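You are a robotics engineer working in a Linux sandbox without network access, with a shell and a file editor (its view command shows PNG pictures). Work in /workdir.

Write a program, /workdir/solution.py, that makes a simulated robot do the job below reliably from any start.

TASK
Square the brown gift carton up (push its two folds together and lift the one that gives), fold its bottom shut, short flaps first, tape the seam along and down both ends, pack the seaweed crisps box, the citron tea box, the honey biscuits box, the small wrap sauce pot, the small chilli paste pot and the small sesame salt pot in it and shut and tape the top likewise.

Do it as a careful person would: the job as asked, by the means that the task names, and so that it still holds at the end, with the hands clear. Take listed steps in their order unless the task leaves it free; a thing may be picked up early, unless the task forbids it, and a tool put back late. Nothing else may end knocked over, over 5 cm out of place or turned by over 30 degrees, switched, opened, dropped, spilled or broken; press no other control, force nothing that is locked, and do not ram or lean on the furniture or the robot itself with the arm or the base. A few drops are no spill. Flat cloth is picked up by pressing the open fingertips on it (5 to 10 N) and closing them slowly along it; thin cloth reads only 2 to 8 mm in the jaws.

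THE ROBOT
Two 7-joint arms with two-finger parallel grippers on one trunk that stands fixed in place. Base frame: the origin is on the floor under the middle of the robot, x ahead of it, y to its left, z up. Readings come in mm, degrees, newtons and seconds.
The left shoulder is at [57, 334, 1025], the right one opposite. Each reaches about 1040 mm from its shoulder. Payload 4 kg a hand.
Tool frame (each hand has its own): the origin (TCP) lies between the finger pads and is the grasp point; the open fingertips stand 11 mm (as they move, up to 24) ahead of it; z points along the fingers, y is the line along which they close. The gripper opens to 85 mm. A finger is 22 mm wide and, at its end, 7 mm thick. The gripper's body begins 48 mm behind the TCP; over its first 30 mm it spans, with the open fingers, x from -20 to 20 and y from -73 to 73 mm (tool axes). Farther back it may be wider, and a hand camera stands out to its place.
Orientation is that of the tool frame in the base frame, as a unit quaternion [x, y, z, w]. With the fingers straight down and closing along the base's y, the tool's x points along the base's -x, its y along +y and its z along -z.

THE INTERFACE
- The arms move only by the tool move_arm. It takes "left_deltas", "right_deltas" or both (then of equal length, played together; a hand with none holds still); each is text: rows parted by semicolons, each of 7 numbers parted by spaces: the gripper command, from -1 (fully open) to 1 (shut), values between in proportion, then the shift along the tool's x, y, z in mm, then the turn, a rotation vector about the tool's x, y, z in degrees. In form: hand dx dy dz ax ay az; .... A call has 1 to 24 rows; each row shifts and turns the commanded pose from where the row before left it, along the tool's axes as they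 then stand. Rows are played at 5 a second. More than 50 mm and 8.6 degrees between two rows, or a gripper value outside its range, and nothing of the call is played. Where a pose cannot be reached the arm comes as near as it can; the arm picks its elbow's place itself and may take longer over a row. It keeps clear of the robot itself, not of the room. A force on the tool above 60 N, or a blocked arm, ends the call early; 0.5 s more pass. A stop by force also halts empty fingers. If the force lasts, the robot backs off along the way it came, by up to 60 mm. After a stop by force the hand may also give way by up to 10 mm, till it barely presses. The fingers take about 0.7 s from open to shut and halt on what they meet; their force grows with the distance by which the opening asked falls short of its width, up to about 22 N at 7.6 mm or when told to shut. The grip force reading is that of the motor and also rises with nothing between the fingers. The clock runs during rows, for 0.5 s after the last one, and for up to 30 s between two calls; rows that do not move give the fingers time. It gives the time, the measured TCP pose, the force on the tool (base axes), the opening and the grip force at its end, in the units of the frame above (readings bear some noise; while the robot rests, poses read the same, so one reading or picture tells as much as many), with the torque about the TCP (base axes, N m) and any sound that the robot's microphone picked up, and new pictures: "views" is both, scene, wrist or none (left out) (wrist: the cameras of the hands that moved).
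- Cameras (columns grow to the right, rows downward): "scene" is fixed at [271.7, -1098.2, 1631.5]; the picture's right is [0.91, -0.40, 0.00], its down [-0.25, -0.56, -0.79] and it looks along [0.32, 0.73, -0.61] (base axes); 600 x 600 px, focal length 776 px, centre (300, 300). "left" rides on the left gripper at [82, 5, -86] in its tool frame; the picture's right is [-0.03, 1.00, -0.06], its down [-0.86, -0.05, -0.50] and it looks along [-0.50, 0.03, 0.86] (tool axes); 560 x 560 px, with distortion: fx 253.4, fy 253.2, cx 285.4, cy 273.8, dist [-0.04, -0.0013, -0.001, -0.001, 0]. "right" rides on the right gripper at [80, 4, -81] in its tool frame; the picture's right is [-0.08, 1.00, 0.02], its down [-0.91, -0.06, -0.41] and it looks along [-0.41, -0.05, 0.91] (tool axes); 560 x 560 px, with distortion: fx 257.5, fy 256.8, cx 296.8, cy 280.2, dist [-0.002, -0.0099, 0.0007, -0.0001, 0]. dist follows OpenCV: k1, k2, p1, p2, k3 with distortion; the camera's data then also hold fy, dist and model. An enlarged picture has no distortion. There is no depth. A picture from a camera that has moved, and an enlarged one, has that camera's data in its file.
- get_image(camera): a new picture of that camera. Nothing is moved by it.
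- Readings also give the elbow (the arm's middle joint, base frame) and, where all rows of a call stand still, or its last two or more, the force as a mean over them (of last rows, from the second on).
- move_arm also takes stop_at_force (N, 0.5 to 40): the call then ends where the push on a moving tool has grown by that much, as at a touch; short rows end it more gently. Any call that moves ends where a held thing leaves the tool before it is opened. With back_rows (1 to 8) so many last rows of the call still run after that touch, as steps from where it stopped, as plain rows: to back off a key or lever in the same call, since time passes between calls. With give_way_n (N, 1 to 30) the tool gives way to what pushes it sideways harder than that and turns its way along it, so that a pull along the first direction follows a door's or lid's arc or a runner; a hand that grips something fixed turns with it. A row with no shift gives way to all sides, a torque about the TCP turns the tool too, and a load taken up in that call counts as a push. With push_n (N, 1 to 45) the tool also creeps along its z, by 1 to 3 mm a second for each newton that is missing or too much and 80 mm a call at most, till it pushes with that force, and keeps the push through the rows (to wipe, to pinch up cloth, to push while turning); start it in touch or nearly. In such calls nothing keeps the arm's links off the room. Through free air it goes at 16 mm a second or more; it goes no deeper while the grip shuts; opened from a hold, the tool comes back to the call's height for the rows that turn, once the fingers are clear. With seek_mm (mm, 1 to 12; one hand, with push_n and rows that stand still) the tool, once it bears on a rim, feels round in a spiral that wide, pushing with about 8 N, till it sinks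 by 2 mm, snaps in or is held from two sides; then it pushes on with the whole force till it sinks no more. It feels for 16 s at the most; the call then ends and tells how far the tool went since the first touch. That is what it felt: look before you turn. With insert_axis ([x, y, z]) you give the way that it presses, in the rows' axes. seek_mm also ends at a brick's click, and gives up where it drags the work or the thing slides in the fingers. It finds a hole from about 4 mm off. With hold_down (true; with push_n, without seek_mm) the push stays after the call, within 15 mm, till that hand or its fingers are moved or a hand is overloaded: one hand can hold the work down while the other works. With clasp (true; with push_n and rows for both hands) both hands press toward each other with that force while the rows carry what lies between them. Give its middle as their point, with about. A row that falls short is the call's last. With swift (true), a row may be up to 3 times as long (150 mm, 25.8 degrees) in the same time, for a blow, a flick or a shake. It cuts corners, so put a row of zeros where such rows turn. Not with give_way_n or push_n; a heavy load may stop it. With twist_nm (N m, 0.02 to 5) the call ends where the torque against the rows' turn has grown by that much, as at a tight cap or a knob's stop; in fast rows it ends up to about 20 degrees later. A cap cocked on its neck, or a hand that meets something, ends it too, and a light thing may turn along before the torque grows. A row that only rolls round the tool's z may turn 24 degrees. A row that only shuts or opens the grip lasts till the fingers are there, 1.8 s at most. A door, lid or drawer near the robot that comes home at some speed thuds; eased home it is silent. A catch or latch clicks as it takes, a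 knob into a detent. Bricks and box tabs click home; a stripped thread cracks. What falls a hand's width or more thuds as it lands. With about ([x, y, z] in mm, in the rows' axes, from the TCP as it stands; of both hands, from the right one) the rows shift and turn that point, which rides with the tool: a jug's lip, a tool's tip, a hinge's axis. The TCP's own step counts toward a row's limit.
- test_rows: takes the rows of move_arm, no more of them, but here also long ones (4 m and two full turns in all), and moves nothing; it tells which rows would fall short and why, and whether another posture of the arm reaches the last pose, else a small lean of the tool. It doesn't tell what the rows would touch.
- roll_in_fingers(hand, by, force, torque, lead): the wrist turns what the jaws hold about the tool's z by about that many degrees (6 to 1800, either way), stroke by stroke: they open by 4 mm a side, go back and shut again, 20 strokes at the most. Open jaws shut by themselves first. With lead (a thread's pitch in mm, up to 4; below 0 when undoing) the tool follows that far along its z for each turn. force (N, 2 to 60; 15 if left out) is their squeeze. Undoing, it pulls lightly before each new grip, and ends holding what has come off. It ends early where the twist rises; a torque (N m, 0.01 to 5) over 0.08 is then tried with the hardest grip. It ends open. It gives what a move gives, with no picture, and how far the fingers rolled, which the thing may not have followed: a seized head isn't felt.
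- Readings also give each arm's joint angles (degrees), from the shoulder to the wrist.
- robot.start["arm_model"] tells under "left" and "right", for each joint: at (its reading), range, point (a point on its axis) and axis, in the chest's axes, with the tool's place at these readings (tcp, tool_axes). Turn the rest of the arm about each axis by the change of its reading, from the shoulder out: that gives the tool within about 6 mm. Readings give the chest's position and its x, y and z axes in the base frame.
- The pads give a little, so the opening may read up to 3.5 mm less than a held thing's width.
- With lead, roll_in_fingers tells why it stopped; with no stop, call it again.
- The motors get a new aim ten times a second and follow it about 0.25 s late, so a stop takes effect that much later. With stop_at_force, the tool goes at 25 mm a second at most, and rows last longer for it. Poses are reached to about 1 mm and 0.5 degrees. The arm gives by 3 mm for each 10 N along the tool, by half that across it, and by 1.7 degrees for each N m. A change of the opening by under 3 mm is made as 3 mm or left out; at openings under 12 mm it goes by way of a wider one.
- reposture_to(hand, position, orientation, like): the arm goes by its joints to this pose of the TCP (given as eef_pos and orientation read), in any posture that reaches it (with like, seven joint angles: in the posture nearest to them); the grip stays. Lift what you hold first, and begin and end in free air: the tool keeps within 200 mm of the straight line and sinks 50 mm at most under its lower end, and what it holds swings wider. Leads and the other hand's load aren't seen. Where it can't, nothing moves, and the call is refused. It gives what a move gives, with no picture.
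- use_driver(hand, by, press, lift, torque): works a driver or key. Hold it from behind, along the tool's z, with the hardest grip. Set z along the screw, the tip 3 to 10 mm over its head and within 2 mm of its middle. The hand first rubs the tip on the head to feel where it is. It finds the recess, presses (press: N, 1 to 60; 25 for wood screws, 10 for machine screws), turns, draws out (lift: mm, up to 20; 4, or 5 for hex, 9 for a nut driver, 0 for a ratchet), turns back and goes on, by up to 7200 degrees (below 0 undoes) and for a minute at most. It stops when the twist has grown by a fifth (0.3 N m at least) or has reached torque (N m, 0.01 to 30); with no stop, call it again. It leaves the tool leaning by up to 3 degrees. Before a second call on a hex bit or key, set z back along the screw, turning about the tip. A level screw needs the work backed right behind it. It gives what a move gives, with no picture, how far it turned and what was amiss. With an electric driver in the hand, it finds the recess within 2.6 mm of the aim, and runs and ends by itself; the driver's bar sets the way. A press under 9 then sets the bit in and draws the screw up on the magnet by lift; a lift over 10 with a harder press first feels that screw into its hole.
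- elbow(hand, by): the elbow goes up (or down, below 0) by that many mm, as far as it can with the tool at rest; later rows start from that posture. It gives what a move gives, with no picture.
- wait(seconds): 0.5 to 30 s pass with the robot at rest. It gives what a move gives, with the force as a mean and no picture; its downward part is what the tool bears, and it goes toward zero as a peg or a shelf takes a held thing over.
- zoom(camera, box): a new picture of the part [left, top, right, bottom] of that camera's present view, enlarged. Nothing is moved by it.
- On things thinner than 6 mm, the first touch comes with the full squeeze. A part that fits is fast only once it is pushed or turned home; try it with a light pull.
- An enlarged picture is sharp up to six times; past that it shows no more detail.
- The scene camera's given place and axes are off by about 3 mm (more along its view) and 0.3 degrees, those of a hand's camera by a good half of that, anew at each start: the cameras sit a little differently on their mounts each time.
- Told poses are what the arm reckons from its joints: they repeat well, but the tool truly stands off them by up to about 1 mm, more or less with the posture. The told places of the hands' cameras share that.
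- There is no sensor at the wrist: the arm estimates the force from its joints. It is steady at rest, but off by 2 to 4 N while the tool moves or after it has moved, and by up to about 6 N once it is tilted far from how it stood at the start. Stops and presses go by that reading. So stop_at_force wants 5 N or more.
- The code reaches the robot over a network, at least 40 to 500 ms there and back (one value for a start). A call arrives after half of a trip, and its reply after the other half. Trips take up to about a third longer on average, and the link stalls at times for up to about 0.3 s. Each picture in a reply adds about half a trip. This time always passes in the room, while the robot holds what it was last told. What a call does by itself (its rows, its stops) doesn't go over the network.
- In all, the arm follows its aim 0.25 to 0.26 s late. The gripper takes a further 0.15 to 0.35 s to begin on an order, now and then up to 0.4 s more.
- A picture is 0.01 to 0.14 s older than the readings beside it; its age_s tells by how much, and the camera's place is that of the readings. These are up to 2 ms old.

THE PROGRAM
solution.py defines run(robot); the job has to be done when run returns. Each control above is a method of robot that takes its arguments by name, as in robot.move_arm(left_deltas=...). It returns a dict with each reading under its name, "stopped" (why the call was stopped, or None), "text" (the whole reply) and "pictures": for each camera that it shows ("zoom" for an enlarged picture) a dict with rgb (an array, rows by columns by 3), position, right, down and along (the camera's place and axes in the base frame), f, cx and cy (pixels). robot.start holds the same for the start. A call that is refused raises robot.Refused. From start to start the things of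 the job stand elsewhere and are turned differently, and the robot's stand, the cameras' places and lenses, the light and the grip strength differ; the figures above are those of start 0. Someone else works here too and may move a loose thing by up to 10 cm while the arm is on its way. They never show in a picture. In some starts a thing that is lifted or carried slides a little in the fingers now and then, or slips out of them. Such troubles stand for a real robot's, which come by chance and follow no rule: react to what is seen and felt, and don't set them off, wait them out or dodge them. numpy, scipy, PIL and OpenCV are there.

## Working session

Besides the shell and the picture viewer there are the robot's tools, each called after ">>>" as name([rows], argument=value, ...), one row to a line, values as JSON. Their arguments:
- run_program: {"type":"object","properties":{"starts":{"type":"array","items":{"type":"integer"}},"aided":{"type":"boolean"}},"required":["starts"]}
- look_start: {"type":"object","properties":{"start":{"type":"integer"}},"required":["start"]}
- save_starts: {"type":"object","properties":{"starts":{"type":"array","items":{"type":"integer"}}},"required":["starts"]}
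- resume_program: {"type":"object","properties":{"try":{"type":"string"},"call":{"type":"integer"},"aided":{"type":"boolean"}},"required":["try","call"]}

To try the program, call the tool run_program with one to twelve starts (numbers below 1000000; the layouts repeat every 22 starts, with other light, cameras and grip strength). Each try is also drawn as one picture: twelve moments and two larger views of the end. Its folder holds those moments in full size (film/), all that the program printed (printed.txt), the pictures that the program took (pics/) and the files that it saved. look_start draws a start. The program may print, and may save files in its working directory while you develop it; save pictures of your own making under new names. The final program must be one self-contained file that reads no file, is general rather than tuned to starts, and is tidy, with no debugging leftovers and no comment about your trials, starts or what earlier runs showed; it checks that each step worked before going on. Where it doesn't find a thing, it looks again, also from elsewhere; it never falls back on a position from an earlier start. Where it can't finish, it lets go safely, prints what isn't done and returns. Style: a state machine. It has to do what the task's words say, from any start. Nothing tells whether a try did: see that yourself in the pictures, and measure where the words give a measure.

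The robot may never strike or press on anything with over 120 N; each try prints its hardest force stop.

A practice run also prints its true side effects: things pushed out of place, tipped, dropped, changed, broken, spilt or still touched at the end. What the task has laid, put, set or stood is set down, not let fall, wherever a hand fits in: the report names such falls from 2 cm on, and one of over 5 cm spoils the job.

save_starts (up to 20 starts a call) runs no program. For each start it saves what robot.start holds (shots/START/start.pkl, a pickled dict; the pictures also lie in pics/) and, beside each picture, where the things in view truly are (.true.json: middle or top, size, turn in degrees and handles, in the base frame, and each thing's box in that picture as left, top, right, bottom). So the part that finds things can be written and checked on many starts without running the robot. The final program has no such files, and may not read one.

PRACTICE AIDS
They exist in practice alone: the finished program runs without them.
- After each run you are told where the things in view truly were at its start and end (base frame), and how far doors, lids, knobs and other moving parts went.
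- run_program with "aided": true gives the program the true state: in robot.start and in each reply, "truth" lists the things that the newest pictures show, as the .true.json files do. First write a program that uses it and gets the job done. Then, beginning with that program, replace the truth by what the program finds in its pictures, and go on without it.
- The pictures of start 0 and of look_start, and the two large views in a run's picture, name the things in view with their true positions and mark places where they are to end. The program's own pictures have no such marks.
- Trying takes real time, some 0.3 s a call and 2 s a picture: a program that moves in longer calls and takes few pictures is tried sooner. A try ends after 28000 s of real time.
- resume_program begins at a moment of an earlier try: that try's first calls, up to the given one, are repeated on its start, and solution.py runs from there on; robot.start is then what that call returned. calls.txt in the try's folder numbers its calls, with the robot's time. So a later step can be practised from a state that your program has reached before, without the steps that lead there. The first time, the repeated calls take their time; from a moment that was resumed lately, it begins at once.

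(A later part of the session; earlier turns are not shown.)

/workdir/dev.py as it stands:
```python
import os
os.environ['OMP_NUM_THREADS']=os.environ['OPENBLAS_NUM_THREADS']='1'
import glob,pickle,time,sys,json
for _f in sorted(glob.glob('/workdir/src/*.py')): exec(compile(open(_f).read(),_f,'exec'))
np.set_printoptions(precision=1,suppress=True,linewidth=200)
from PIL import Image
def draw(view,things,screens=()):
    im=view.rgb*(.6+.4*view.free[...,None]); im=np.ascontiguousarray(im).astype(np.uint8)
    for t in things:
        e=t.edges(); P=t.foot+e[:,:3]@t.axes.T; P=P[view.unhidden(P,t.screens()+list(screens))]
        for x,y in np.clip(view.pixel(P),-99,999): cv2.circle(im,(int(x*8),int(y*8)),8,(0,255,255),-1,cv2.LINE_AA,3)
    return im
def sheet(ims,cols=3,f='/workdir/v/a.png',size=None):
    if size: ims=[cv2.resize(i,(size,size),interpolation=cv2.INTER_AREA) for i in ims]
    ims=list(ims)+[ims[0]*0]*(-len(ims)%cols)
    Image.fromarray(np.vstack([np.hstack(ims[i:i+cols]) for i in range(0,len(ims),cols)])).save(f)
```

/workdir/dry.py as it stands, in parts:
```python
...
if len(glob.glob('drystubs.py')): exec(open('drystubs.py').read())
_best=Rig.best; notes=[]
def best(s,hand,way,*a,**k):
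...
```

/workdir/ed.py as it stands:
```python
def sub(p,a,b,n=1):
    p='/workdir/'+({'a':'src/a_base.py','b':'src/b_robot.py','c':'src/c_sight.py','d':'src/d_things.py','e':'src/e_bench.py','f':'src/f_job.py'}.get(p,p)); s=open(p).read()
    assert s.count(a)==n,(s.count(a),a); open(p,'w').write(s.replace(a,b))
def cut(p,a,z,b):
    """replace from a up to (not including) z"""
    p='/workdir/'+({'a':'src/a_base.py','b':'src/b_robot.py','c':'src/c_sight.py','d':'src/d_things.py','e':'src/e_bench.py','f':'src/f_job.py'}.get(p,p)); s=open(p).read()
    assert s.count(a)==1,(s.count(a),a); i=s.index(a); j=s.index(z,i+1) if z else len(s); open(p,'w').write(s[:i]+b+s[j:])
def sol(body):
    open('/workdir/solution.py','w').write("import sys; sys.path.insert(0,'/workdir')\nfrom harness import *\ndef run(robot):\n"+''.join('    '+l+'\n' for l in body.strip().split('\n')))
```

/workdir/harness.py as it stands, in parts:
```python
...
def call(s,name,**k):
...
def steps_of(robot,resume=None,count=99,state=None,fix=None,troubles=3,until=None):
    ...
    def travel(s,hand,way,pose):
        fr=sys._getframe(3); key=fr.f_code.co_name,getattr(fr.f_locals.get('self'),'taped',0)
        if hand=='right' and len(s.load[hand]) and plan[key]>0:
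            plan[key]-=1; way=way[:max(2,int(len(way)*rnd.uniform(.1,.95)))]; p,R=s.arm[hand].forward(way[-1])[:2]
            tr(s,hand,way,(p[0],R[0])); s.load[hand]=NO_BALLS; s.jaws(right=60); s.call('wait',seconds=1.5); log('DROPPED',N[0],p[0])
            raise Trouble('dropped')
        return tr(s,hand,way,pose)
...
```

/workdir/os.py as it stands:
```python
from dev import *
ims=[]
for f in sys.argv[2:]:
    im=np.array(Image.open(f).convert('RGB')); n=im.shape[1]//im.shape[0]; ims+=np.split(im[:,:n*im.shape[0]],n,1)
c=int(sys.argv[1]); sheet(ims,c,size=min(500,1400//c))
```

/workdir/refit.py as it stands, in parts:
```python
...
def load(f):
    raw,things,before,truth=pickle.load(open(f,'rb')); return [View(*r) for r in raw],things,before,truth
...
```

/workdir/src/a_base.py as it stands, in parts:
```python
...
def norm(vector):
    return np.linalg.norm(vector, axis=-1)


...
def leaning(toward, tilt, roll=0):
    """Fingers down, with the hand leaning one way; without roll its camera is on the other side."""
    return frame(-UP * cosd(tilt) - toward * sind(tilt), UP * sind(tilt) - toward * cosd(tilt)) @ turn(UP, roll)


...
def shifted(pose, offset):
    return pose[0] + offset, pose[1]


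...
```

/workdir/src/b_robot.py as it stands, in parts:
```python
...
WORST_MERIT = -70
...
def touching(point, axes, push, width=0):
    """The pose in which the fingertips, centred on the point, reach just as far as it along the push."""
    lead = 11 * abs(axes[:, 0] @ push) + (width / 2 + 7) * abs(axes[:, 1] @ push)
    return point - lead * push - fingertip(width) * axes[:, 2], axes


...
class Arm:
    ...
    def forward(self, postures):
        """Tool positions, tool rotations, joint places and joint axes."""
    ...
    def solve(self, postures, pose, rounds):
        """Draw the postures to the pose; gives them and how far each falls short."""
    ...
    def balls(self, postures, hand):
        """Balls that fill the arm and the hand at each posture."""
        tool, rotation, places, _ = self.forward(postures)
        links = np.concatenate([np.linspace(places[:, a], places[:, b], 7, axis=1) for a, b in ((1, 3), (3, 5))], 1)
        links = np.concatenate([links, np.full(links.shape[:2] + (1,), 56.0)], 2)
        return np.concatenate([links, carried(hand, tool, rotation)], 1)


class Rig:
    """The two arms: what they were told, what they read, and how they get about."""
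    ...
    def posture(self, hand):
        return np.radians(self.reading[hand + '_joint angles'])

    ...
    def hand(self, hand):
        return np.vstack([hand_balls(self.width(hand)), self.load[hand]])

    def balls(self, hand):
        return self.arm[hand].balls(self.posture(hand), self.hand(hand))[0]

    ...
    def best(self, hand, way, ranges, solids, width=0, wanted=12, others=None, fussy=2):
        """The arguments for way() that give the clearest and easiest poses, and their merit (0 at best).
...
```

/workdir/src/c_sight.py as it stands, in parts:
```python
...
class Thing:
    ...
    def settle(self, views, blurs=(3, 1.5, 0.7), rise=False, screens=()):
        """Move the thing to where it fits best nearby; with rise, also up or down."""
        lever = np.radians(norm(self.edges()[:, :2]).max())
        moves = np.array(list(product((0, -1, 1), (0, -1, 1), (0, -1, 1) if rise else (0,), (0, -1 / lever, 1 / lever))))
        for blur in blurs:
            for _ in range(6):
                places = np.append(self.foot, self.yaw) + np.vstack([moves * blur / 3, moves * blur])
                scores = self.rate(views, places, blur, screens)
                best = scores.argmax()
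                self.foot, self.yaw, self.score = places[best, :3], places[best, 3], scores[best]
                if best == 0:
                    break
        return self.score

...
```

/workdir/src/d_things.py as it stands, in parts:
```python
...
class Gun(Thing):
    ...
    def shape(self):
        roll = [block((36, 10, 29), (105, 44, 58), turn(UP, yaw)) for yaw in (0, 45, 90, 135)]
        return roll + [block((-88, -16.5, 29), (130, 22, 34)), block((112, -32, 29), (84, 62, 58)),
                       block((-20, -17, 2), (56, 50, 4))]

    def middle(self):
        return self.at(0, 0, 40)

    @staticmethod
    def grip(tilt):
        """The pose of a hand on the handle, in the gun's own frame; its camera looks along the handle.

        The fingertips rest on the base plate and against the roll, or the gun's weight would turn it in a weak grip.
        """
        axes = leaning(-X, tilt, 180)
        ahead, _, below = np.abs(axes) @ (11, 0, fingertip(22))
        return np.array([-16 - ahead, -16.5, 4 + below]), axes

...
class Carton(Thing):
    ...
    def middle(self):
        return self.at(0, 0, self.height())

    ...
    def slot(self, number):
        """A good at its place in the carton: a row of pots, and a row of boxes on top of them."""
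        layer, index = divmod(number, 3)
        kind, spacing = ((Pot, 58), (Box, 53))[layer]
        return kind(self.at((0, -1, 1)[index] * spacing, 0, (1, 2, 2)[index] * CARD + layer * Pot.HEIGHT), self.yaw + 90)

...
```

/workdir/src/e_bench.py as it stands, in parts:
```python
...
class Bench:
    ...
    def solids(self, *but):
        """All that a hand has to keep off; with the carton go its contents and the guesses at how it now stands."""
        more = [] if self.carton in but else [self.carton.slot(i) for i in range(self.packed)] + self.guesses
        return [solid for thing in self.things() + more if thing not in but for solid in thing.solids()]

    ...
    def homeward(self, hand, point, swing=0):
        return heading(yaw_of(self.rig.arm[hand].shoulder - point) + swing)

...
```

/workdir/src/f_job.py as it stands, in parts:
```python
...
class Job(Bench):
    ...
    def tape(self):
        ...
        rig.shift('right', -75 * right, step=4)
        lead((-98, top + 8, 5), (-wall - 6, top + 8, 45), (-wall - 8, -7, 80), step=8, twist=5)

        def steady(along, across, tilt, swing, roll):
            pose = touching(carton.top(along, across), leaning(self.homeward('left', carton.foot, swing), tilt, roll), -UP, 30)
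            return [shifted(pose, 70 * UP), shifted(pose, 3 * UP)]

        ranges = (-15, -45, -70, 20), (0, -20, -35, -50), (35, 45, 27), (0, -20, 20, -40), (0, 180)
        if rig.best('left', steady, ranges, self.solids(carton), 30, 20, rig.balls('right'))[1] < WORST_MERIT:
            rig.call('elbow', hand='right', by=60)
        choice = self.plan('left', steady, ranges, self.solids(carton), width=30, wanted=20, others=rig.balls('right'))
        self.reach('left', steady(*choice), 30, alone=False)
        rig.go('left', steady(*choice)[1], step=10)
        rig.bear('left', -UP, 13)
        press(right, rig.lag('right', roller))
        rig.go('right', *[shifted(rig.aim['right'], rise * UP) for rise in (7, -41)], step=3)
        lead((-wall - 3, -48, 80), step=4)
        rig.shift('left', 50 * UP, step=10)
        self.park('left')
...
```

View /workdir/v/a.png

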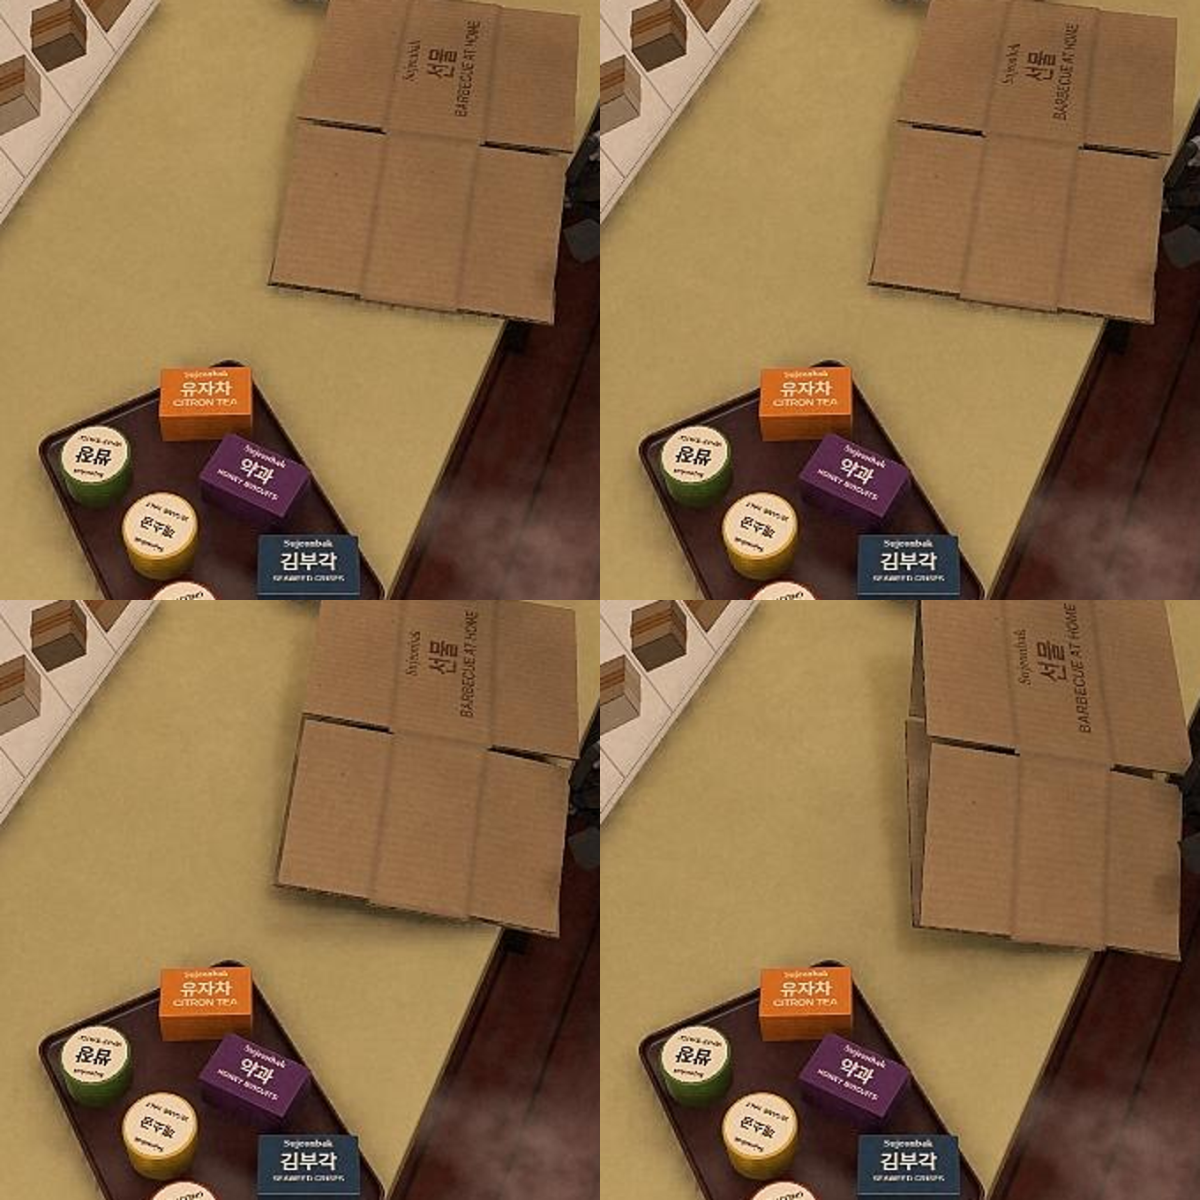

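```bash
cd /workdir && cat > /tmp/s.py <<'EOF'
from dev import *
import glob
for f in sorted(glob.glob('runs/073_start87/v_[456]*.pkl')):
    T=pickle.load(open(f,'rb'))[3]; t=T.get('seaweed crisps box')
    if t and int(f[19:22])>435: print(f[17:],t['centre'],t['yaw'],t.get('tilt'),t.get('foot_top_z'),t.get('size'))
EOF
./py /tmp/s.py; sed -n '/^class Box/,/^class FlatCarton/p' src/d_things.py; awk '($1>=468&&$1<=506)' runs/073_start87/moves.txt | grep -v -e zoom -e repo| cut -c1-120
```

```text
v_440_confirm.pkl [623.0, 69.0, 771.0] -79.0 0 [753.0, 789.0] [72.0, 46.0, 36.0]
v_453_confirm.pkl [597.0, -430.0, 964.0] 179.0 0 [946.0, 982.0] [72.0, 46.0, 36.0]
v_459_packed.pkl [599.0, -433.0, 822.0] 179.0 51 [792.0, 851.0] [72.0, 46.0, 36.0]
v_467_locate.pkl [599.0, -433.0, 822.0] 179.0 51 [792.0, 851.0] [72.0, 46.0, 36.0]
v_472_confirm.pkl [599.0, -433.0, 822.0] 179.0 51 [792.0, 851.0] [72.0, 46.0, 36.0]
v_482_confirm.pkl [600.0, -454.0, 815.0] -179.0 90 [792.0, 838.0] [72.0, 46.0, 36.0]
v_506_confirm.pkl [599.0, -454.0, 815.0] -180.0 90 [792.0, 838.0] [72.0, 46.0, 36.0]
v_533_tape.pkl [599.0, -454.0, 815.0] -180.0 90 [792.0, 838.0] [72.0, 46.0, 36.0]
v_552_locate.pkl [599.0, -455.0, 814.0] 180.0 91 [791.0, 838.0] [72.0, 46.0, 36.0]
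v_563_search.pkl [599.0, -455.0, 814.0] 180.0 91 [791.0, 838.0] [72.0, 46.0, 36.0]
v_570_search.pkl [599.0, -455.0, 814.0] 180.0 91 [791.0, 838.0] [72.0, 46.0, 36.0]
v_572_locate.pkl [599.0, -455.0, 814.0] 180.0 91 [791.0, 838.0] [72.0, 46.0, 36.0]
v_577_locate.pkl [599.0, -455.0, 814.0] 180.0 91 [791.0, 838.0] [72.0, 46.0, 36.0]
v_581_check_tape.pkl [599.0, -455.0, 814.0] 180.0 91 [791.0, 838.0] [72.0, 46.0, 36.0]
v_589_confirm.pkl [599.0, -455.0, 815.0] -180.0 90 [792.0, 838.0] [72.0, 46.0, 36.0]
v_633_tape.pkl [599.0, -455.0, 815.0] -180.0 90 [792.0, 838.0] [72.0, 46.0, 36.0]
v_647_locate.pkl [599.0, -463.0, 814.0] 180.0 90 [791.0, 838.0] [72.0, 46.0, 36.0]
v_651_check_tape.pkl [599.0, -463.0, 814.0] 180.0 90 [791.0, 838.0] [72.0, 46.0, 36.0]
class Box(Thing):
    """One of the three boxes. A grip is a width and the yaws toward which the hand may lean with it."""
    NAME, RADIUS, SWING, BLUR, SURE, HEIGHT = 'box', 70, 90, 3, 0.3, 36
    GRIPS = ((46, (0, 180)), (72, (90, 270)))

    def shape(self):
        return [block((0, 0, 18), (72, 46, 36))]

    def balls(self):
        return np.array([(x, y, z, 9) for x in (-29, 0, 29) for y in (-16, 16) for z in (9, 27)], float)

    def edges(self):
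        return line(*[(36 * x, 23 * y, 36) for x, y in ((1, 1), (1, -1), (-1, -1), (-1, 1), (1, 1))], spacing=3)


class Pot(Thing):
    """One of the three pots."""
    NAME, RADIUS, SWING, BLUR, SURE, HEIGHT = 'pot', 60, 0, 3, 0.3, 36
    GRIPS = ((54, range(0, 360, 18)),)

    def shape(self):
        return [block((0, 0, 18), (53, 14, 36), turn(UP, yaw)) for yaw in range(0, 180, 45)]

    def balls(self):
        return np.array([(*(18 * heading(a) + z * UP), 9) for a in range(0, 360, 45) for z in (9, 27)])

    def edges(self):
        return circle((0, 0, 36), 27, spacing=3)


class FlatCarton(Thing):
469 move fold_short_flaps:333 l p[ 523.3 -184.7  990.4] lag[-0.1 -0.  -0.2] F[-1.3  1.6  1.6] w0.0/27.7 q[ 15  38 -37  9
473 move fold_short_flaps:336 l p[ 615.2 -233.5  910.5] lag[-0.   0.   0.4] F[-2.7  1.6  0.9] w0.0/28.1 q[  8  71 -51  6
474 move fold_short_flaps:337 l p[ 618.  -294.6  892.4] lag[1.3 0.4 3.3] F[-1.8  4.9  5.5] w0.0/25.1 q[ 16  75 -49  51 -
475 move fold_short_flaps:339 l p[ 617.  -299.1  862.9] lag[ 0.2 -2.9  6.5] F[-0.9 -0.6  6. ] w0.0/25.1 q[ 16  78 -50  5
476 move fold_short_flaps:339 r p[ 619.  -381.4  851.8] lag[0.7 0.3 4.6] F[-0.5 -0.6 10.1] w85.0/0.4 q[-7 40 -1 88  0 44
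477 move fold_short_flaps:342 l p[ 617.7 -205.9  907.1] lag[-0.1  0.3  0.7] F[-0.1 -1.6  0.6] w0.0/27.9 q[  4  71 -52  6
478 move fold_long_flaps:367 l p[ 617.1 -205.7  907. ] lag[-0.7  0.5  0.6] F[ 0.3 -1.7  1.1] w40.0/0.0 q[  4  71 -52  65
483 move fold_long_flaps:369 l p[ 518.2 -285.9  902.4] lag[-0.1 -0.6  0.2] F[-1.6  1.9  1. ] w40.0/0.0 q[  34   62    0 
484 move fold_long_flaps:370 l p[ 518.7 -285.6  902.4] lag[ 0.4 -0.3  0.2] F[-0.3  1.1  0.4] w3.6/30.4 q[  34   62    0 
485 move fold_long_flaps:371 l p[ 572.  -286.4  871.1] lag[-1.  -0.5  1.8] F[-6.7  0.9  6.6] w3.6/30.3 q[ 28  80  -2  50
486 move fold_long_flaps:373 r p[ 601.5 -381.3  966.2] lag[-0.1  1.   0.2] F[-1.7  1.8  0.3] w85.0/0.0 q[-7 30 -2 82  0 
487 move fold_long_flaps:376 r p[ 601.5 -382.1  966.2] lag[-0.1  0.2  0.2] F[-0.1 -0.2  0.2] w0.0/28.0 q[-7 30 -2 82  0 
490 move fold_long_flaps:377 r p[ 629.8 -348.8  877.5] lag[-0.6  0.   4.3] F[-2.9  1.5  7.7] w0.0/24.3 q[ -3  32  -1 104
491 move fold_long_flaps:377 r p[ 632.  -417.2  873.4] lag[1.1 1.6 4.8] F[1.2 7.1 5.8] w0.0/25.3 q[-17  33  -8 103  -1  
492 move fold_long_flaps:378 r p[ 631.9 -417.5  870.3] lag[1.  1.3 4.9] F[0.1 4.5 7.2] w0.0/25.1 q[-16  34  -8 103  -1  
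493 move fold_long_flaps:378 r p[ 631.6 -417.7  869.7] lag[0.7 1.1 7.4] F[-1.8  4.1 10. ] w0.0/24.9 q[-16  34  -8 103  -
494 move fold_long_flaps:379 l p[ 570.4 -286.4  871.3] lag[-2.6 -0.5  2. ] F[-7.1  1.5  5.1] w14.4/1.7 q[ 28  79  -2  51
495 move fold_long_flaps:380 l p[ 573.7 -206.   909.8] lag[-0.2 -0.1  0.5] F[-3.7 -1.6  2.8] w14.0/0.1 q[ 21  71  -2  64
496 move fold_long_flaps:384 l p[ 573.2 -205.9  910.1] lag[-0.7 -0.   0.8] F[-1.8  0.4  1.2] w85.0/0.1 q[ 21  71  -2  64
499 move fold_long_flaps:385 l p[ 600.  -322.   864.9] lag[ 0.6 -0.9  8.1] F[-1.6  0.9  8.7] w85.0/1.3 q[ 35  69  -2  50
500 move fold_long_flaps:386 l p[ 600.3 -322.2  859.8] lag[ 0.9 -1.1  8.9] F[-0.9 -0.6  8. ] w85.0/0.4 q[ 34  69  -3  50
501 move fold_long_flaps:386 l p[ 600.5 -322.5  858.9] lag[ 1.1 -1.4 13.1] F[-2.6  2.  13.4] w85.0/1.5 q[ 34  70  -3  50
502 move fold_long_flaps:389 r p[ 601.6 -419.2  925.1] lag[ 0.3 -0.7 -0.6] F[0.3 2.7 0.3] w0.0/27.8 q[-19  26  -9 104  -
503 move grasp_gun:420 r p[ 601.7 -418.9  925.8] lag[ 0.4 -0.4  0.1] F[ 0.9  2.2 -0.2] w49.6/0.1 q[-19  26  -9 104  -2  
```

```bash
cd /workdir && cat > pk.py <<'EOF'
from dev import *
import glob
G={'box':[],'pot':[]}; S={'box':[],'pot':[]}
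for d in sorted(glob.glob('runs/0*')):
    if int(d[5:8])<int(sys.argv[1]): continue
    for f in sorted(glob.glob(d+'/v_*packed.pkl')):
        raws,things,before,T=pickle.load(open(f,'rb')); s=things[0]
        C=sorted([t for k,t in T.items() if k.endswith(s.NAME) and 'goal' not in k],key=lambda c:norm(s.middle()-c['centre']))
        if not C or norm(s.middle()-C[0]['centre'])>40: print('absent',f[5:],'%.2f'%s.score); continue
        t=C[0]; S[s.NAME].append(s.score)
        g=norm((np.array(t['centre'])-C[1]['centre'])[:2]) if C[1:] else 999
        if g<80: G[s.NAME].append(g)
        if t.get('tilt',0)>3 or s.score<.45: print(f[5:],s.NAME,'s=%.2f'%s.score,'tilt',t.get('tilt'),'dist %.0f'%g)
for k in G: print(k,len(G[k]),np.percentile(G[k],[0,5,25,50,75,100]),np.percentile(S[k],[0,2,10,50]).round(2).tolist())
EOF
./py pk.py 56; sed -i 's/(Box, 53))/(Box, 59))/' src/d_things.py; cat > drystubs.py <<'EOF'
_pu=Job.pick_up
def pu(s,hand,good,width,fetch):
    b=sys._getframe(1).f_locals; notes.append('%s%s%d%s%.0f'%(good.NAME[0],hand[0],width,'>' if b['end'] is b['slot'] else '~',b['best'][0])); return _pu(s,hand,good,width,fetch)
Job.pick_up=pu
EOF
time ./py dry.py | sed 's/|p[lr]54[>~]-\?[0-9]*//g'
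```

```text
056_start32/v_289_packed.pkl pot s=0.63 tilt 4 dist 248
056_start32/v_353_packed.pkl box s=0.49 tilt 4 dist 331
056_start33/v_296_packed.pkl pot s=0.52 tilt 4 dist 262
absent 056_start33/v_327_packed.pkl 0.10
056_start33/v_345_packed.pkl pot s=0.43 tilt 0 dist 61
056_start33/v_367_packed.pkl box s=0.34 tilt 4 dist 358
absent 056_start33/v_405_packed.pkl 0.19
absent 056_start33/v_415_packed.pkl 0.21
056_start33/v_437_packed.pkl box s=0.44 tilt 0 dist 55
absent 056_start43/v_370_packed.pkl 0.23
absent 056_start43/v_405_packed.pkl 0.19
absent 056_start60/v_311_packed.pkl 0.10
absent 056_start60/v_399_packed.pkl 0.23
062_start39/v_340_packed.pkl pot s=0.52 tilt 4 dist 318
062_start39/v_445_packed.pkl box s=0.61 tilt 4 dist 303
064_start28/v_254_packed.pkl pot s=0.65 tilt 4 dist 341
064_start28/v_331_packed.pkl box s=0.55 tilt 4 dist 335
064_start30/v_293_packed.pkl pot s=0.67 tilt 4 dist 378
064_start30/v_371_packed.pkl box s=0.64 tilt 4 dist 305
absent 065_start47/v_388_packed.pkl 0.23
065_start49/v_248_packed.pkl pot s=0.54 tilt 4 dist 412
065_start49/v_330_packed.pkl box s=0.63 tilt 4 dist 454
absent 065_start51/v_370_packed.pkl 0.23
065_start64/v_286_packed.pkl pot s=0.62 tilt 4 dist 350
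065_start64/v_350_packed.pkl box s=0.57 tilt 4 dist 267
absent 065_start65/v_293_packed.pkl 0.12
069_start66/v_281_packed.pkl pot s=0.66 tilt 4 dist 367
absent 069_start66/v_296_packed.pkl 0.15
069_start66/v_363_packed.pkl box s=0.66 tilt 4 dist 332
069_start68/v_257_packed.pkl pot s=0.69 tilt 4 dist 382
069_start68/v_320_packed.pkl box s=0.50 tilt 4 dist 324
absent 069_start76/v_339_packed.pkl 0.24
069_start76/v_384_packed.pkl box s=0.44 tilt 0 dist 331
absent 069_start77/v_1020_packed.pkl 0.22
069_start77/v_853_packed.pkl pot s=0.41 tilt 0 dist 273
069_start77/v_914_packed.pkl box s=0.42 tilt 0 dist 370
absent 069_start77/v_929_packed.pkl 0.19
absent 069_start77/v_986_packed.pkl 0.22
069_start82/v_278_packed.pkl pot s=0.72 tilt 4 dist 341
069_start82/v_353_packed.pkl box s=0.55 tilt 4 dist 269
073_start101/v_267_packed.pkl pot s=0.63 tilt 4 dist 342
073_start101/v_332_packed.pkl box s=0.61 tilt 4 dist 250
073_start104/v_281_packed.pkl pot s=0.55 tilt 4 dist 357
073_start104/v_348_packed.pkl box s=0.61 tilt 4 dist 278
absent 073_start86/v_282_packed.pkl 0.17
absent 073_start87/v_366_packed.pkl 0.23
073_start87/v_459_packed.pkl box s=0.38 tilt 51 dist 49
absent 073_start89/v_403_packed.pkl 0.21
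073_start91/v_466_packed.pkl pot s=0.39 tilt 0 dist 62
absent 073_start91/v_537_packed.pkl 0.18
box 70 [47. 48. 51. 52. 54. 58.] [0.34, 0.42, 0.5, 0.6]
pot 72 [53.2 55.  57.  58.  59.1 65. ] [0.39, 0.44, 0.52, 0.61]
1 b27/0|roll_over: r.way(0,(55,-1),15)=-26|br72>-5|br72>-4|br72>-4|b27/0|tape: l.steady(-15,-20,35,-40,0)=-21 l.steady(-15,-20,35,-40,0)=-21
0 b22/0|br72>-3|bl72~-8|br72>-5|br72>-9|b22/0
2 b17/0|br72>-3|br72>-4|br72>-7|b22/0
3 b22/0|tape: l.steady(-45,-35,35,-20,0)=-20 l.steady(-45,-35,35,-20,0)=-20 armgap 4[-2, -8, 503]|br72>-3|br72>-4|br72>-8|b27/0|tape: l.steadyNone=-inf elbow
4 b22/0|bl72~-10|br72>-7|br72>-7|bl46~-10|br72>-7|b22/0
5 b22/0|bl72~-6|br72>-3|bl46~-7|br72>-4|bl72>-9|b22/0
6 b27/0|br72>-3|bl46~-7|br72>-4|br72>-7|b22/0
7 b27/-10|bl72~-6|br72>-3|br72>-4|br72>-4|b22/-10
9 b22/0|br72>-5|br72>-7|bl46~-9|br72>-6|b22/0
8 b22/0|br72>-3|br72>-5|br72>-7|b22/0
10 b22/0|bl72~-6|br72>-3|br72>-9|br72>-7|b22/0
11 b17/0|roll_over: r.way(0,(48,1),5)=-32 r.way(16,(55,-1),5)=-22|br72>-3|br72>-4|br72>-7|b22/0
12 b22/0|br72>-3|br72>-4|bl72~-9|br72>-6|b22/0
13 b22/0|bl72>-5|br72>-7|br72>-4|b17/0
14 b22/0|br72>-3|br72>-7|bl46~-7|br72>-4|b22/0
15 b22/0|roll_over: r.way(0,(55,-1),5)=-68 r.way(16,(55,-1),5)=-21|bl72>-15|br72>-7|bl72>-11|b22/0
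16 b27/0|br72>-13|br72>-4|br72>-4|b22/0
17 b22/0|roll_over: r.way(0,(55,-1),5)=-21|bl72~-6|br72>-3|bl46~-7|br72>-4|br72>-7|b22/0
18 b22/0|bl72>-5|bl46~-7|br72>-4|bl72>-7|b22/0
19 b22/0|br72>-3|br72>-4|br72>-7|b22/0
20 b22/0|br72>-5|br72>-4|br72>-4|b22/0
21 b27/0|bl72~-6|br72>-3|bl46~-7|br72>-4|br72>-4|b22/0
real	5m18.483s
user	10m21.246s
sys	0m2.391s
```

```bash
cd /workdir && awk '($1>=608&&$1<=622)' runs/073_start87/moves.txt | cut -c1-170; grep -l "^[0-9]* elbo" runs/0[67]*/moves.txt; sed -n '/^class Arm/,/^class Rig/p' src/b_robot.py | tail -n +17; cat > /tmp/s.py <<'EOF'
from dev import *
job,st=pickle.load(open('runs/073_start87/ck_533.pkl','rb')); rig=job.rig; carton=job.carton; self=job
def steady(along, across, tilt, swing, roll):
    pose = touching(carton.top(along, across), leaning(self.homeward('left', carton.foot, swing), tilt, roll), -UP, 30)
    return [shifted(pose, 70 * UP), shifted(pose, 3 * UP)]
ranges = (-15, -45, -70, 20), (0, -20, -35, -50), (35, 45, 27), (0, -20, 20, -40), (0, 180)
arm=rig.arm['right']; pose=rig.pose('right'); q=rig.posture('right')[None]; print(carton.foot,carton.yaw)
rng=np.random.default_rng(0); Q=[q[0]]
for sign in (1,-1):
    q=rig.posture('right')[None]
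    for i in range(9):
        q=arm.solve(q+sign*np.array([0,0,.3,0,0,0,0]),pose,10)[0]; Q.append(q[0])
for q in sorted(Q,key=lambda q:q[2]):
    B=arm.balls(q,rig.hand('right'))[0]
    print(np.degrees(q).round().astype(int),arm.forward(q[None])[2][0,3].round(),rig.best('left',steady,ranges,self.solids(carton),30,20,B))
EOF
./py /tmp/s.py; grep -n "WORST_MERIT =" src/*
```

```text
608 move tape:480 r p[ 602. -395. 1036.] lag[ 0.4 -1.   7.7] F[-1.   0.5  6.2] w22.0/34.9 q[ -1  13  11 133  15 -30  -6] heard: rip, rip, rip 
609 move tape:480 r p[ 602.4 -379.  1036.1] lag[ 0.5 -0.7  7.8] F[ 0.5 -0.2  6.9] w22.0/34.9 q[  3  12  12 134   9 -30  -3] heard: rip 
610 move tape:483 l p[ 599.4 -304.5  908.6] lag[-0.4  0.3  0.8] F[-2.3  0.5  2.4] w85.0/0.0 q[ 46  66  32  46  97 -64  89] 
611 repo tape:484 l p[ 556.4   66.1 1072.9] lag F[-1.2  0.7  0.7] w85.0/0.0 q[ 32   8   0 117  79   9  22] 
612 repo tape:484 l p[ 520.2  109.5 1063. ] lag F[-1.3  3.3  1.9] w85.0/0.0 q[ 33   3  -1 123  76  15  17] 
613 repo tape:484 l p[ 442.1  525.4 1084.7] lag F[-0.4 -1.4 -0.6] w85.0/0.0 q[-67  10 -41  93   0  66  28] 
614 move tape:486 r p[ 603.6 -304.6 1036.1] lag[-0.1 -1.3  7.8] F[-0.6 -0.4  7.6] w22.0/34.5 q[ 23  13  16 133 -18 -29  13] heard: rip, rip 
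615 move lead:457 r p[ 606.4 -144.8  991.6] lag[-1.1 -1.2  1.7] F[-1.3  2.4 -3.9] w22.0/35.0 q[ 69  40  30 114 -88 -48  83] 
616 move lead:457 r p[607.4 -88.4 898.2] lag[-1.4 -0.9  1.3] F[-1.5  1.5 -3.1] w22.0/35.2 q[ 72  65  27  98 -99 -62 102] 
617 move tape:497 l p[ 442.4  524.7 1084.6] lag[ 0.6 -0.4 -0.4] F[-0.2 -0.8 -0.6] w29.6/0.1 q[-67  10 -41  93   0  66  28] 
618 repo tape:497 l p[ 515.7   83.2 1055.8] lag F[-0.2 -0.1  1. ] w29.6/0.1 q[ -8  20 -57  97  39  52 -30] 
619 repo tape:497 l p[ 588.3 -356.9  936. ] lag F[-0.6  0.8  0.5] w29.6/0.1 q[ 33  68 -62  52  80  44 -36] 
620 move tape:498 l p[ 588.1 -356.6  868.8] lag[-0.3  0.1 -0.6] F[-0.5  1.   3.2] w29.6/0.1 q[ 33  72 -58  55  86  38 -43] 
621 move tape:499 l p[ 588.  -356.6  868.3] lag[-0.4  0.1 12.5] F[-3.9  5.9 14.7] w30.0/1.1 q[ 33  72 -57  56  87  36 -44] 
622 move press:461 r p[606.8 -95.7 898.4] lag[-1.8 -0.7  1.5] F[-0.6  4.3 -3.3] w22.0/34.6 q[ 72  65  28 100 -98 -61 100] 
runs/065_start47/moves.txt
runs/073_start87/moves.txt
runs/073_start91/moves.txt
    def forward(self, postures):
        """Tool positions, tool rotations, joint places and joint axes."""
        change = (np.atleast_2d(postures) - self.rest)[..., None, None]
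        spins = np.eye(3) + np.sin(change) * self.cross + (1 - np.cos(change)) * (self.cross @ self.cross)
        rotation, offset = np.tile(np.eye(3), (len(change), 1, 1)), 0.0
        places, axes = np.empty((2, len(change), 7, 3))
        for i in range(7):
            places[:, i], axes[:, i] = rotation @ self.points[i] + offset, rotation @ self.axes[i]
            rotation = rotation @ spins[:, i]
            offset = places[:, i] - rotation @ self.points[i]
        return rotation @ self.tcp + offset, rotation @ self.tool, places, axes

    def solve(self, postures, pose, rounds):
        """Draw the postures to the pose; gives them and how far each falls short."""
        for left in range(rounds, -1, -1):
            tool, rotation, places, axes = self.forward(postures)
            spin = Rotation.from_matrix(pose[1] @ rotation.transpose(0, 2, 1)).as_rotvec()
            error = np.hstack([(pose[0] - tool) / 300, spin])
            if not left or norm(error).max() < 1e-3:
                return postures, 300 * norm(error)
            jacobian = np.concatenate([np.cross(axes, tool[:, None] - places) / 300, axes], 2)
            damped = jacobian.transpose(0, 2, 1) @ jacobian + 2e-3 * np.eye(6)
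            move = (jacobian @ np.linalg.solve(damped, error[..., None]))[..., 0]
            postures = postures + move * np.minimum(1, 0.5 / (np.abs(move).max(1, keepdims=True) + 1e-9))

    def ease(self, postures, short, flipped=False):
        """Degrees to spare before a joint's end, a stretched elbow, a locked wrist or a low elbow."""
        spare = np.degrees(np.minimum(postures - self.low, self.high - postures)).min(1)
        elbow_height = self.forward(postures)[2][:, 3, 2] - self.shoulder[2]
        bends = np.degrees(np.abs(postures))
        wrist = np.hypot(np.where(flipped, 0, bends[:, 5]), 0.25 * (bends[:, 4] - 90))
        spare = np.min([spare, bends[:, 3] - 15, wrist + 3, (elbow_height + 40) / 6], 0)
        return np.where(short < 3, np.minimum(spare, 30), -50 - short)

    def follow(self, poses, seeds=None):
        """Ways of the joints through the poses, and the ease of each, the easiest first."""
        if seeds is None:
            seeds = np.random.default_rng(0).uniform([-1.5, .2, -1.5, .5, -3, -2, -3], [1.5, 1.4, 1.5, 2.2, 3, 2, 3], (90, 7))
        postures, short = self.solve(np.atleast_2d(seeds), poses[0], 35)
        postures = (postures + np.pi) % (2 * np.pi) - np.pi
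        ease = self.ease(postures, short)
        keep = np.argsort(-ease)[:max(1, (ease > 0).sum())]
        ways, ease = [postures[keep]], ease[keep]
        for pose in fill_in([poses], 50, 14)[0]:
            postures, short = self.solve(ways[-1], pose, 5)
            ways.append(postures)
            ease = np.minimum(ease, self.ease(postures, short, postures[:, 5] * ways[-2][:, 5] < 0))
        order = np.argsort(-ease)
        return np.stack(ways, 1)[order], ease[order]

    def detours(self, ways):
        """By how much the tool's path along each way is longer than the straight line."""
        tool = self.forward(ways.reshape(-1, 7))[0].reshape(*ways.shape[:-1], 3)
        return norm(np.diff(tool, axis=-2)).sum(-1) - norm(tool[..., -1, :] - tool[..., 0, :])

    def balls(self, postures, hand):
        """Balls that fill the arm and the hand at each posture."""
        tool, rotation, places, _ = self.forward(postures)
        links = np.concatenate([np.linspace(places[:, a], places[:, b], 7, axis=1) for a, b in ((1, 3), (3, 5))], 1)
        links = np.concatenate([links, np.full(links.shape[:2] + (1,), 56.0)], 2)
        return np.concatenate([links, carried(hand, tool, rotation)], 1)


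class Rig:
[ 598.9 -382.1  747.9] -90.61590892378237
[  21   84  -61   97  -42 -131  124] [ 453. -188. 1073.] ((-15, -35, 45, -40, 0), np.float64(-60.609156472526024))
[  22   82  -57   97  -46 -129  120] [ 447. -179. 1092.] ((-15, -35, 45, -40, 0), np.float64(-59.3125649890645))
[  24   79  -53   97  -51 -125  117] [ 439. -169. 1111.] ((-15, -35, 45, -40, 0), np.float64(-57.42953348108145))
[  26   76  -48   97  -56 -122  114] [ 429. -156. 1130.] ((-15, -35, 45, -40, 0), np.float64(-55.294714011342585))
[  29   73  -43   98  -60 -117  111] [ 416. -142. 1149.] (None, -inf)
[  32   71  -37   98  -65 -113  108] [ 400. -126. 1167.] (None, -inf)
[  35   68  -31   98  -69 -108  106] [ 381. -109. 1184.] (None, -inf)
[  39   66  -24   98  -73 -102  104] [ 360.  -91. 1198.] (None, -inf)
[ 44  64 -17  98 -77 -97 102] [ 337.  -72. 1209.] (None, -inf)
[ 49  63 -10  98 -80 -91 101] [ 312.  -53. 1216.] (None, -inf)
[ 54  62  -2  98 -84 -85 100] [ 286.  -33. 1220.] ((-45, 0, 35, 0, 0), np.float64(-11.596230369519162))
[ 59  62   6  99 -88 -79 100] [ 259.  -14. 1220.] ((-45, 0, 35, 0, 0), -2)
[ 64  63  13  99 -91 -73 100] [ 232.    3. 1216.] ((-15, 0, 45, 0, 0), -2)
[ 68  64  21  99 -95 -67 100] [ 205.   20. 1208.] ((-15, 0, 45, 0, 0), -2)
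[ 73  66  28  99 -99 -61 101] [ 178.   36. 1197.] ((-15, 0, 45, 0, 0), -2)
[  77   68   35   99 -103  -55  102] [ 154.   49. 1182.] ((-15, 0, 45, 0, 0), -2)
[  81   70   41  100 -107  -50  104] [ 131.   60. 1165.] ((-15, 0, 45, 0, 0), -2)
[  84   73   47  100 -112  -45  107] [ 111.   69. 1147.] ((-15, 0, 45, 0, 0), -2)
[  86   75   51  100 -116  -41  109] [  95.   76. 1129.] ((-15, 0, 45, 0, 0), -2)
src/b_robot.py:5:WORST_MERIT = -70
```

```bash
cd /workdir && cat > /tmp/s.py <<'EOF'
from ed import *
sub('b','''    @staticmethod
    def waypoints''','''    def swivel(self, hand):
        """Swing the elbow a little to the left; the tool stays where it is."""
        now = self.posture(hand)
        swung = self.arm[hand].solve(now + 0.5 * np.eye(7)[2:3], self.aim[hand], 10)[0]
        self.travel(hand, np.vstack([now, swung]), self.aim[hand])

    @staticmethod
    def waypoints''')
sub('f','''        if rig.best('left', steady, ranges, self.solids(carton), 30, 20, rig.balls('right'))[1] < WORST_MERIT:
            rig.call('elbow', hand='right', by=60)
''','''        for _ in range(6):
            if rig.best('left', steady, ranges, self.solids(carton), 30, 20, rig.balls('right'))[1] > -15:
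                break
            rig.swivel('right')
''')
sub('d','((Pot, 58), (Box, 59))','((Pot, 61), (Box, 60))')
sub('dry.py','_best=Rig.best;',"_sw=Rig.swivel; Rig.swivel=lambda s,h:(notes.append('swivel'),_sw(s,h))\n_best=Rig.best;")
EOF
./py /tmp/s.py; grep " TAPE" runs/073_start87/log.txt; time ./py dry.py | sed 's/|[pb]l[0-9]*~-\?[0-9]*//g; s/54>//g; s/72>//g'
```

```text
152 TAPE t=378 real=507
511 TAPE t=1161 real=1487
594 TAPE t=1390 real=1822
1 b27/0|roll_over: r.way(0,(55,-1),15)=-26|pr-4|pr-1|pr-1|br-5|br-4|br-4|b27/0|tape: l.steady(-15,-20,35,-40,0)=-21 swivel
0 b22/0|pr0|pr-1|pr-13|br-3|br-5|br-9|b22/0
2 b17/0|pr0|pr-3|pr-1|br-3|br-4|br-7|b22/0
3 b22/0|tape: l.steady(-45,-35,35,-20,0)=-20 swivel swivel|pr0|pr-1|pr-1|br-3|br-4|br-8|b27/0|tape: l.steadyNone=-inf swivel
4 b22/0|pr-14|pr-1|pr-1|br-7|br-7|br-7|b22/0
5 b22/0|pr-11|pr-1|pr-1|br-3|br-4|bl-9|b22/0
6 b27/0|pr0|pr-1|pr-5|br-3|br-4|br-7|b22/0
7 b27/-10|pr-12|pr-10|pr-4|br-3|br-4|br-4|b22/-10
9 b22/0|pr-1|pr-5|pr-1|br-5|br-7|br-6|b22/0
8 b22/0|pr-0|pr-5|pr-1|br-3|br-5|br-7|b22/0
10 b22/0|pr0|pr-2|pr-1|br-3|br-9|br-7|b22/0
11 b17/0|roll_over: r.way(0,(48,1),5)=-32 r.way(16,(55,-1),5)=-22|pr-1|pr-1|pr-10|br-3|br-4|br-7|b22/0
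12 b22/0|pr0|pr-1|pr-1|br-3|br-4|br-6|b22/0
13 b22/0|pl0|pr-1|pr-5|bl-5|br-7|br-4|b17/0
14 b22/0|pr-5|pr-11|pr-1|br-3|br-7|br-4|b22/0
15 b22/0|roll_over: r.way(0,(55,-1),5)=-68 r.way(16,(55,-1),5)=-21|pr0|pr-1|pr-5|bl-15|br-7|bl-9|b22/0
16 b27/0|pr-11|pr-1|pr-1|br-13|br-4|br-4|b22/0
17 b22/0|roll_over: r.way(0,(55,-1),5)=-21|pr0|pr-1|pr-1|br-3|br-4|br-7|b22/0
18 b22/0|pr-8|pr-1|pl-14|bl-5|br-4|bl-7|b22/0
19 b22/0|pr-8|pr-6|pr-10|br-3|br-4|br-7|b22/0
20 b22/0|pr0|pr-3|pr-2|br-5|br-4|br-4|b22/0
21 b27/0|pr0|pr-1|pr-1|br-3|br-4|br-4|b22/0
real	5m29.029s
user	10m42.014s
sys	0m2.539s
```

```bash
cd /workdir && ./py -c "
from ed import *
sol('''steps_of(robot,resume=('073_start87',511),troubles=5)''')"
```

```text
(no output)
```

>>> resume_program(try="073_start87", call=511, aided=true)

```text
start 87: the program ran to its end; ended at 1321 s after 62 calls; force stops 0; side effects: none; picture: runs/074_start87/film.png
truly, at the start (base frame, mm): brown gift carton middle [655.0, -278.0, 751.0], turned -70.0 degrees; seaweed crisps box middle [630.0, 51.0, 771.0], turned -85.0 degrees; brown gift carton inside top [618.0, -291.0, 833.0], turned -70.0 degrees; citron tea box middle [786.0, -12.0, 771.0], turned 61.0 degrees; honey biscuits box middle [711.0, 24.0, 771.0], turned 7.0 degrees; small wrap sauce pot middle [612.0, -28.0, 771.0], turned -38.0 degrees; small chilli paste pot middle [740.0, -89.0, 771.0], turned -52.0 degrees; small sesame salt pot middle [676.0, -49.0, 771.0], turned 14.0 degrees; brown gift carton left bottom flap middle [569.0, -283.0, 758.0], turned to 0.0 degrees (shut 90.0, open 0.0); brown gift carton front bottom flap middle [574.0, -308.0, 751.0], turned to 0.0 degrees (shut 90.0, open 0.0); brown gift carton left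 wall middle [646.0, -254.0, 758.0], turned to 2.0 degrees (shut 90.0, open 0.0); brown gift carton back bottom flap middle [629.0, -458.0, 761.0], turned to 0.0 degrees (shut 90.0, open 0.0); brown gift carton left top flap middle [724.0, -226.0, 758.0], turned to 0.0 degrees (shut 90.0, open 0.0); brown gift carton front top flap middle [736.0, -248.0, 751.0], turned to 0.0 degrees (shut 90.0, open 0.0); brown gift carton back wall middle [710.0, -428.0, 761.0], turned to 178.0 degrees (shut 90.0, open 0.0); goods tray middle [698.0, -17.0, 755.0], turned -108.0 degrees
truly, at the end (base frame, mm): brown gift carton middle [682.0, -383.0, 797.0], turned -91.0 degrees; seaweed crisps box middle [601.0, -457.0, 814.0], turned 178.0 degrees; brown gift carton inside top [600.0, -382.0, 757.0], turned -91.0 degrees; citron tea box middle [603.0, -387.0, 807.0], turned -3.0 degrees; honey biscuits box middle [603.0, -333.0, 811.0], turned -2.0 degrees; small wrap sauce pot middle [603.0, -441.0, 774.0], turned 104.0 degrees; small chilli paste pot middle [601.0, -385.0, 771.0], turned -170.0 degrees; small sesame salt pot middle [601.0, -326.0, 775.0], turned 54.0 degrees; brown gift carton right top flap middle [598.0, -451.0, 839.0], turned to 89.6 degrees (shut 90.0, open 0.0); brown gift carton back top flap middle [559.0, -387.0, 843.0], turned to 90.0 degrees (shut 90.0, open 0.0); brown gift carton back wall middle [519.0, -386.0, 797.0], turned to 92.0 degrees (shut 90.0, open 0.0); brown gift carton right wall middle [599.0, -491.0, 797.0], turned to 88.0 degrees (shut 90.0, open 0.0); brown gift carton front top flap middle [642.0, -382.0, 842.0], turned to 90.0 degrees (shut 90.0, open 0.0); brown gift carton left top flap middle [603.0, -318.0, 839.0], turned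 to 89.7 degrees (shut 90.0, open 0.0); brown gift carton back bottom flap middle [559.0, -387.0, 751.0], turned to 90.0 degrees (shut 90.0, open 0.0); brown gift carton left wall middle [602.0, -278.0, 797.0], turned to 88.0 degrees (shut 90.0, open 0.0)
truly, parts that move: brown gift carton left bottom flap turns from 90 (shut) to 0 (open) degrees: 0 at the start, 0 to 92.8 on the way, 89.7 at the end; brown gift carton front bottom flap turns from 90 (shut) to 0 (open) degrees: 0 at the start, -0.4 to 90.3 on the way, 90 at the end; brown gift carton left wall turns from 90 (shut) to 0 (open) degrees: 2 at the start, 2 to 135 on the way, 88 at the end; brown gift carton back bottom flap turns from 90 (shut) to 0 (open) degrees: 0 at the start, 0 to 90.3 on the way, 90 at the end; brown gift carton left top flap turns from 90 (shut) to 0 (open) degrees: 0 at the start, 0 to 90.8 on the way, 89.7 at the end; brown gift carton front top flap turns from 90 (shut) to 0 (open) degrees: 0 at the start, -0.6 to 90.2 on the way, 90 at the end; brown gift carton back wall turns from 90 (shut) to 0 (open) degrees: 178 at the start, 45 to 178 on the way, 92 at the end; brown gift carton back top flap turns from 90 (shut) to 0 (open) degrees: 0 at the start, -3.2 to 90.2 on the way, 90 at the end
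```

```bash
cd /workdir && cat runs/074*/log.txt | cut -c1-150; awk '($1>=531&&$1<=542)' runs/074*/moves.txt | cut -c1-170
```

```text
511 TAPE t=1161 real=1133
   REFUSED reposture_to right it found no way there; nothing moved
   515 grip [-0.1 1.8 1.8 0. 0.6 0.1] s=0.75 true [-0.8 1.1 28.9] 0.1
   519 press:461 heard: rip
   520 tape:465 heard: snap, rip, rip
   523 lead:457 heard: rip
   525 tape:480 heard: rip, rip, rip
   526 tape:480 heard: rip
   530 tape:486 heard: rip, rip
   542 press:461 heard: rip
   544 tape:503 heard: rip, rip, snap, rip
   551 lead:457 heard: snap
551 STOW_GUN t=1263 real=1342
557 INSPECT t=1284 real=1374
   565 locate carton [600.3 -386.6 747.9] -90.8 s=0.39 l=90 r=90 n=90 f=90 c=93 err [-0.2 -2.1 -2.1] lb=89.7 bt=90 ft=90 lt=89.7 rt=89.6 lw=88 rw=88
565 CHECK_TAPE t=1301 real=1390
569 FINISH t=1309 real=1399
572 END t=1321 real=1407
531 move lead:457 r p[ 602.9 -142.   992.2] lag[-1.8 -0.   1.6] F[-0.3  2.2 -2.4] w22.0/34.7 q[ 22  45 -39 113 -73 -90  89] 
532 move lead:457 r p[603.4 -85.1 900.7] lag[-1.9  0.3  3.2] F[-0.7  2.6 -2.7] w22.0/34.8 q[  40   65  -23   98  -74 -101  103] 
533 repo tape:497 r p[605.7 -85.  897.3] lag F[-0.7  2.  -4.2] w22.0/34.7 q[ 49  63  -9  98 -80 -90 101] 
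534 repo tape:497 r p[605.6 -85.4 897.4] lag F[-1.4  2.5 -4. ] w22.0/35.2 q[ 58  62   5  99 -87 -79 100] 
535 move tape:499 l p[ 442.2  524.3 1084.9] lag[ 0.4 -0.8 -0.1] F[0.6 0.4 1. ] w30.0/0.0 q[-67  10 -41  93   0  66  28] 
536 repo tape:499 l p[ 682.4 -154.5 1011.6] lag F[-0.4 -0.4  2.4] w30.0/0.1 q[ 16  60 -69  50  65  63 -12] 
537 repo tape:499 l p[ 591.3 -328.   937.8] lag F[0.9 0.2 1.8] w30.0/0.1 q[ 34  72 -76  40  80  62 -22] 
538 move tape:500 l p[ 591.5 -327.5  872. ] lag[0.2 0.4 1.4] F[-1.   0.9  0.2] w30.0/0.1 q[ 32  76 -73  46  84  56 -27] 
539 move tape:501 l p[ 591.  -327.8  869.8] lag[-0.3  0.1 10.8] F[-4.1  3.6  9.1] w30.0/0.5 q[ 32  76 -73  46  84  55 -28] 
540 move tape:501 l p[ 590.9 -327.8  869.7] lag[-0.4  0.1 12.9] F[-4.6  4.3 11.2] w30.4/0.6 q[ 32  76 -73  46  84  55 -28] 
541 move press:461 r p[604.9 -91.9 897.8] lag[-0.3  1.   0.3] F[-1.   4.4 -2.4] w22.0/35.0 q[ 58  62   5 100 -86 -79  98] 
542 move press:461 r p[604.7 -94.3 897.9] lag[-0.5  5.2  0.4] F[-0.1  9.7 -1.2] w22.0/35.1 q[ 58  62   5 101 -86 -79  98] heard: rip 
```

```bash
cd /workdir && ./py -c "
from ed import *
sol('steps_of(robot,troubles=10)')"; rm -rf src_bak11; cp -r src src_bak11; df -h . | tail -1; du -sh runs
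```

```text
/dev/vda        252G   18G   64G  22% /
16G	runs
```

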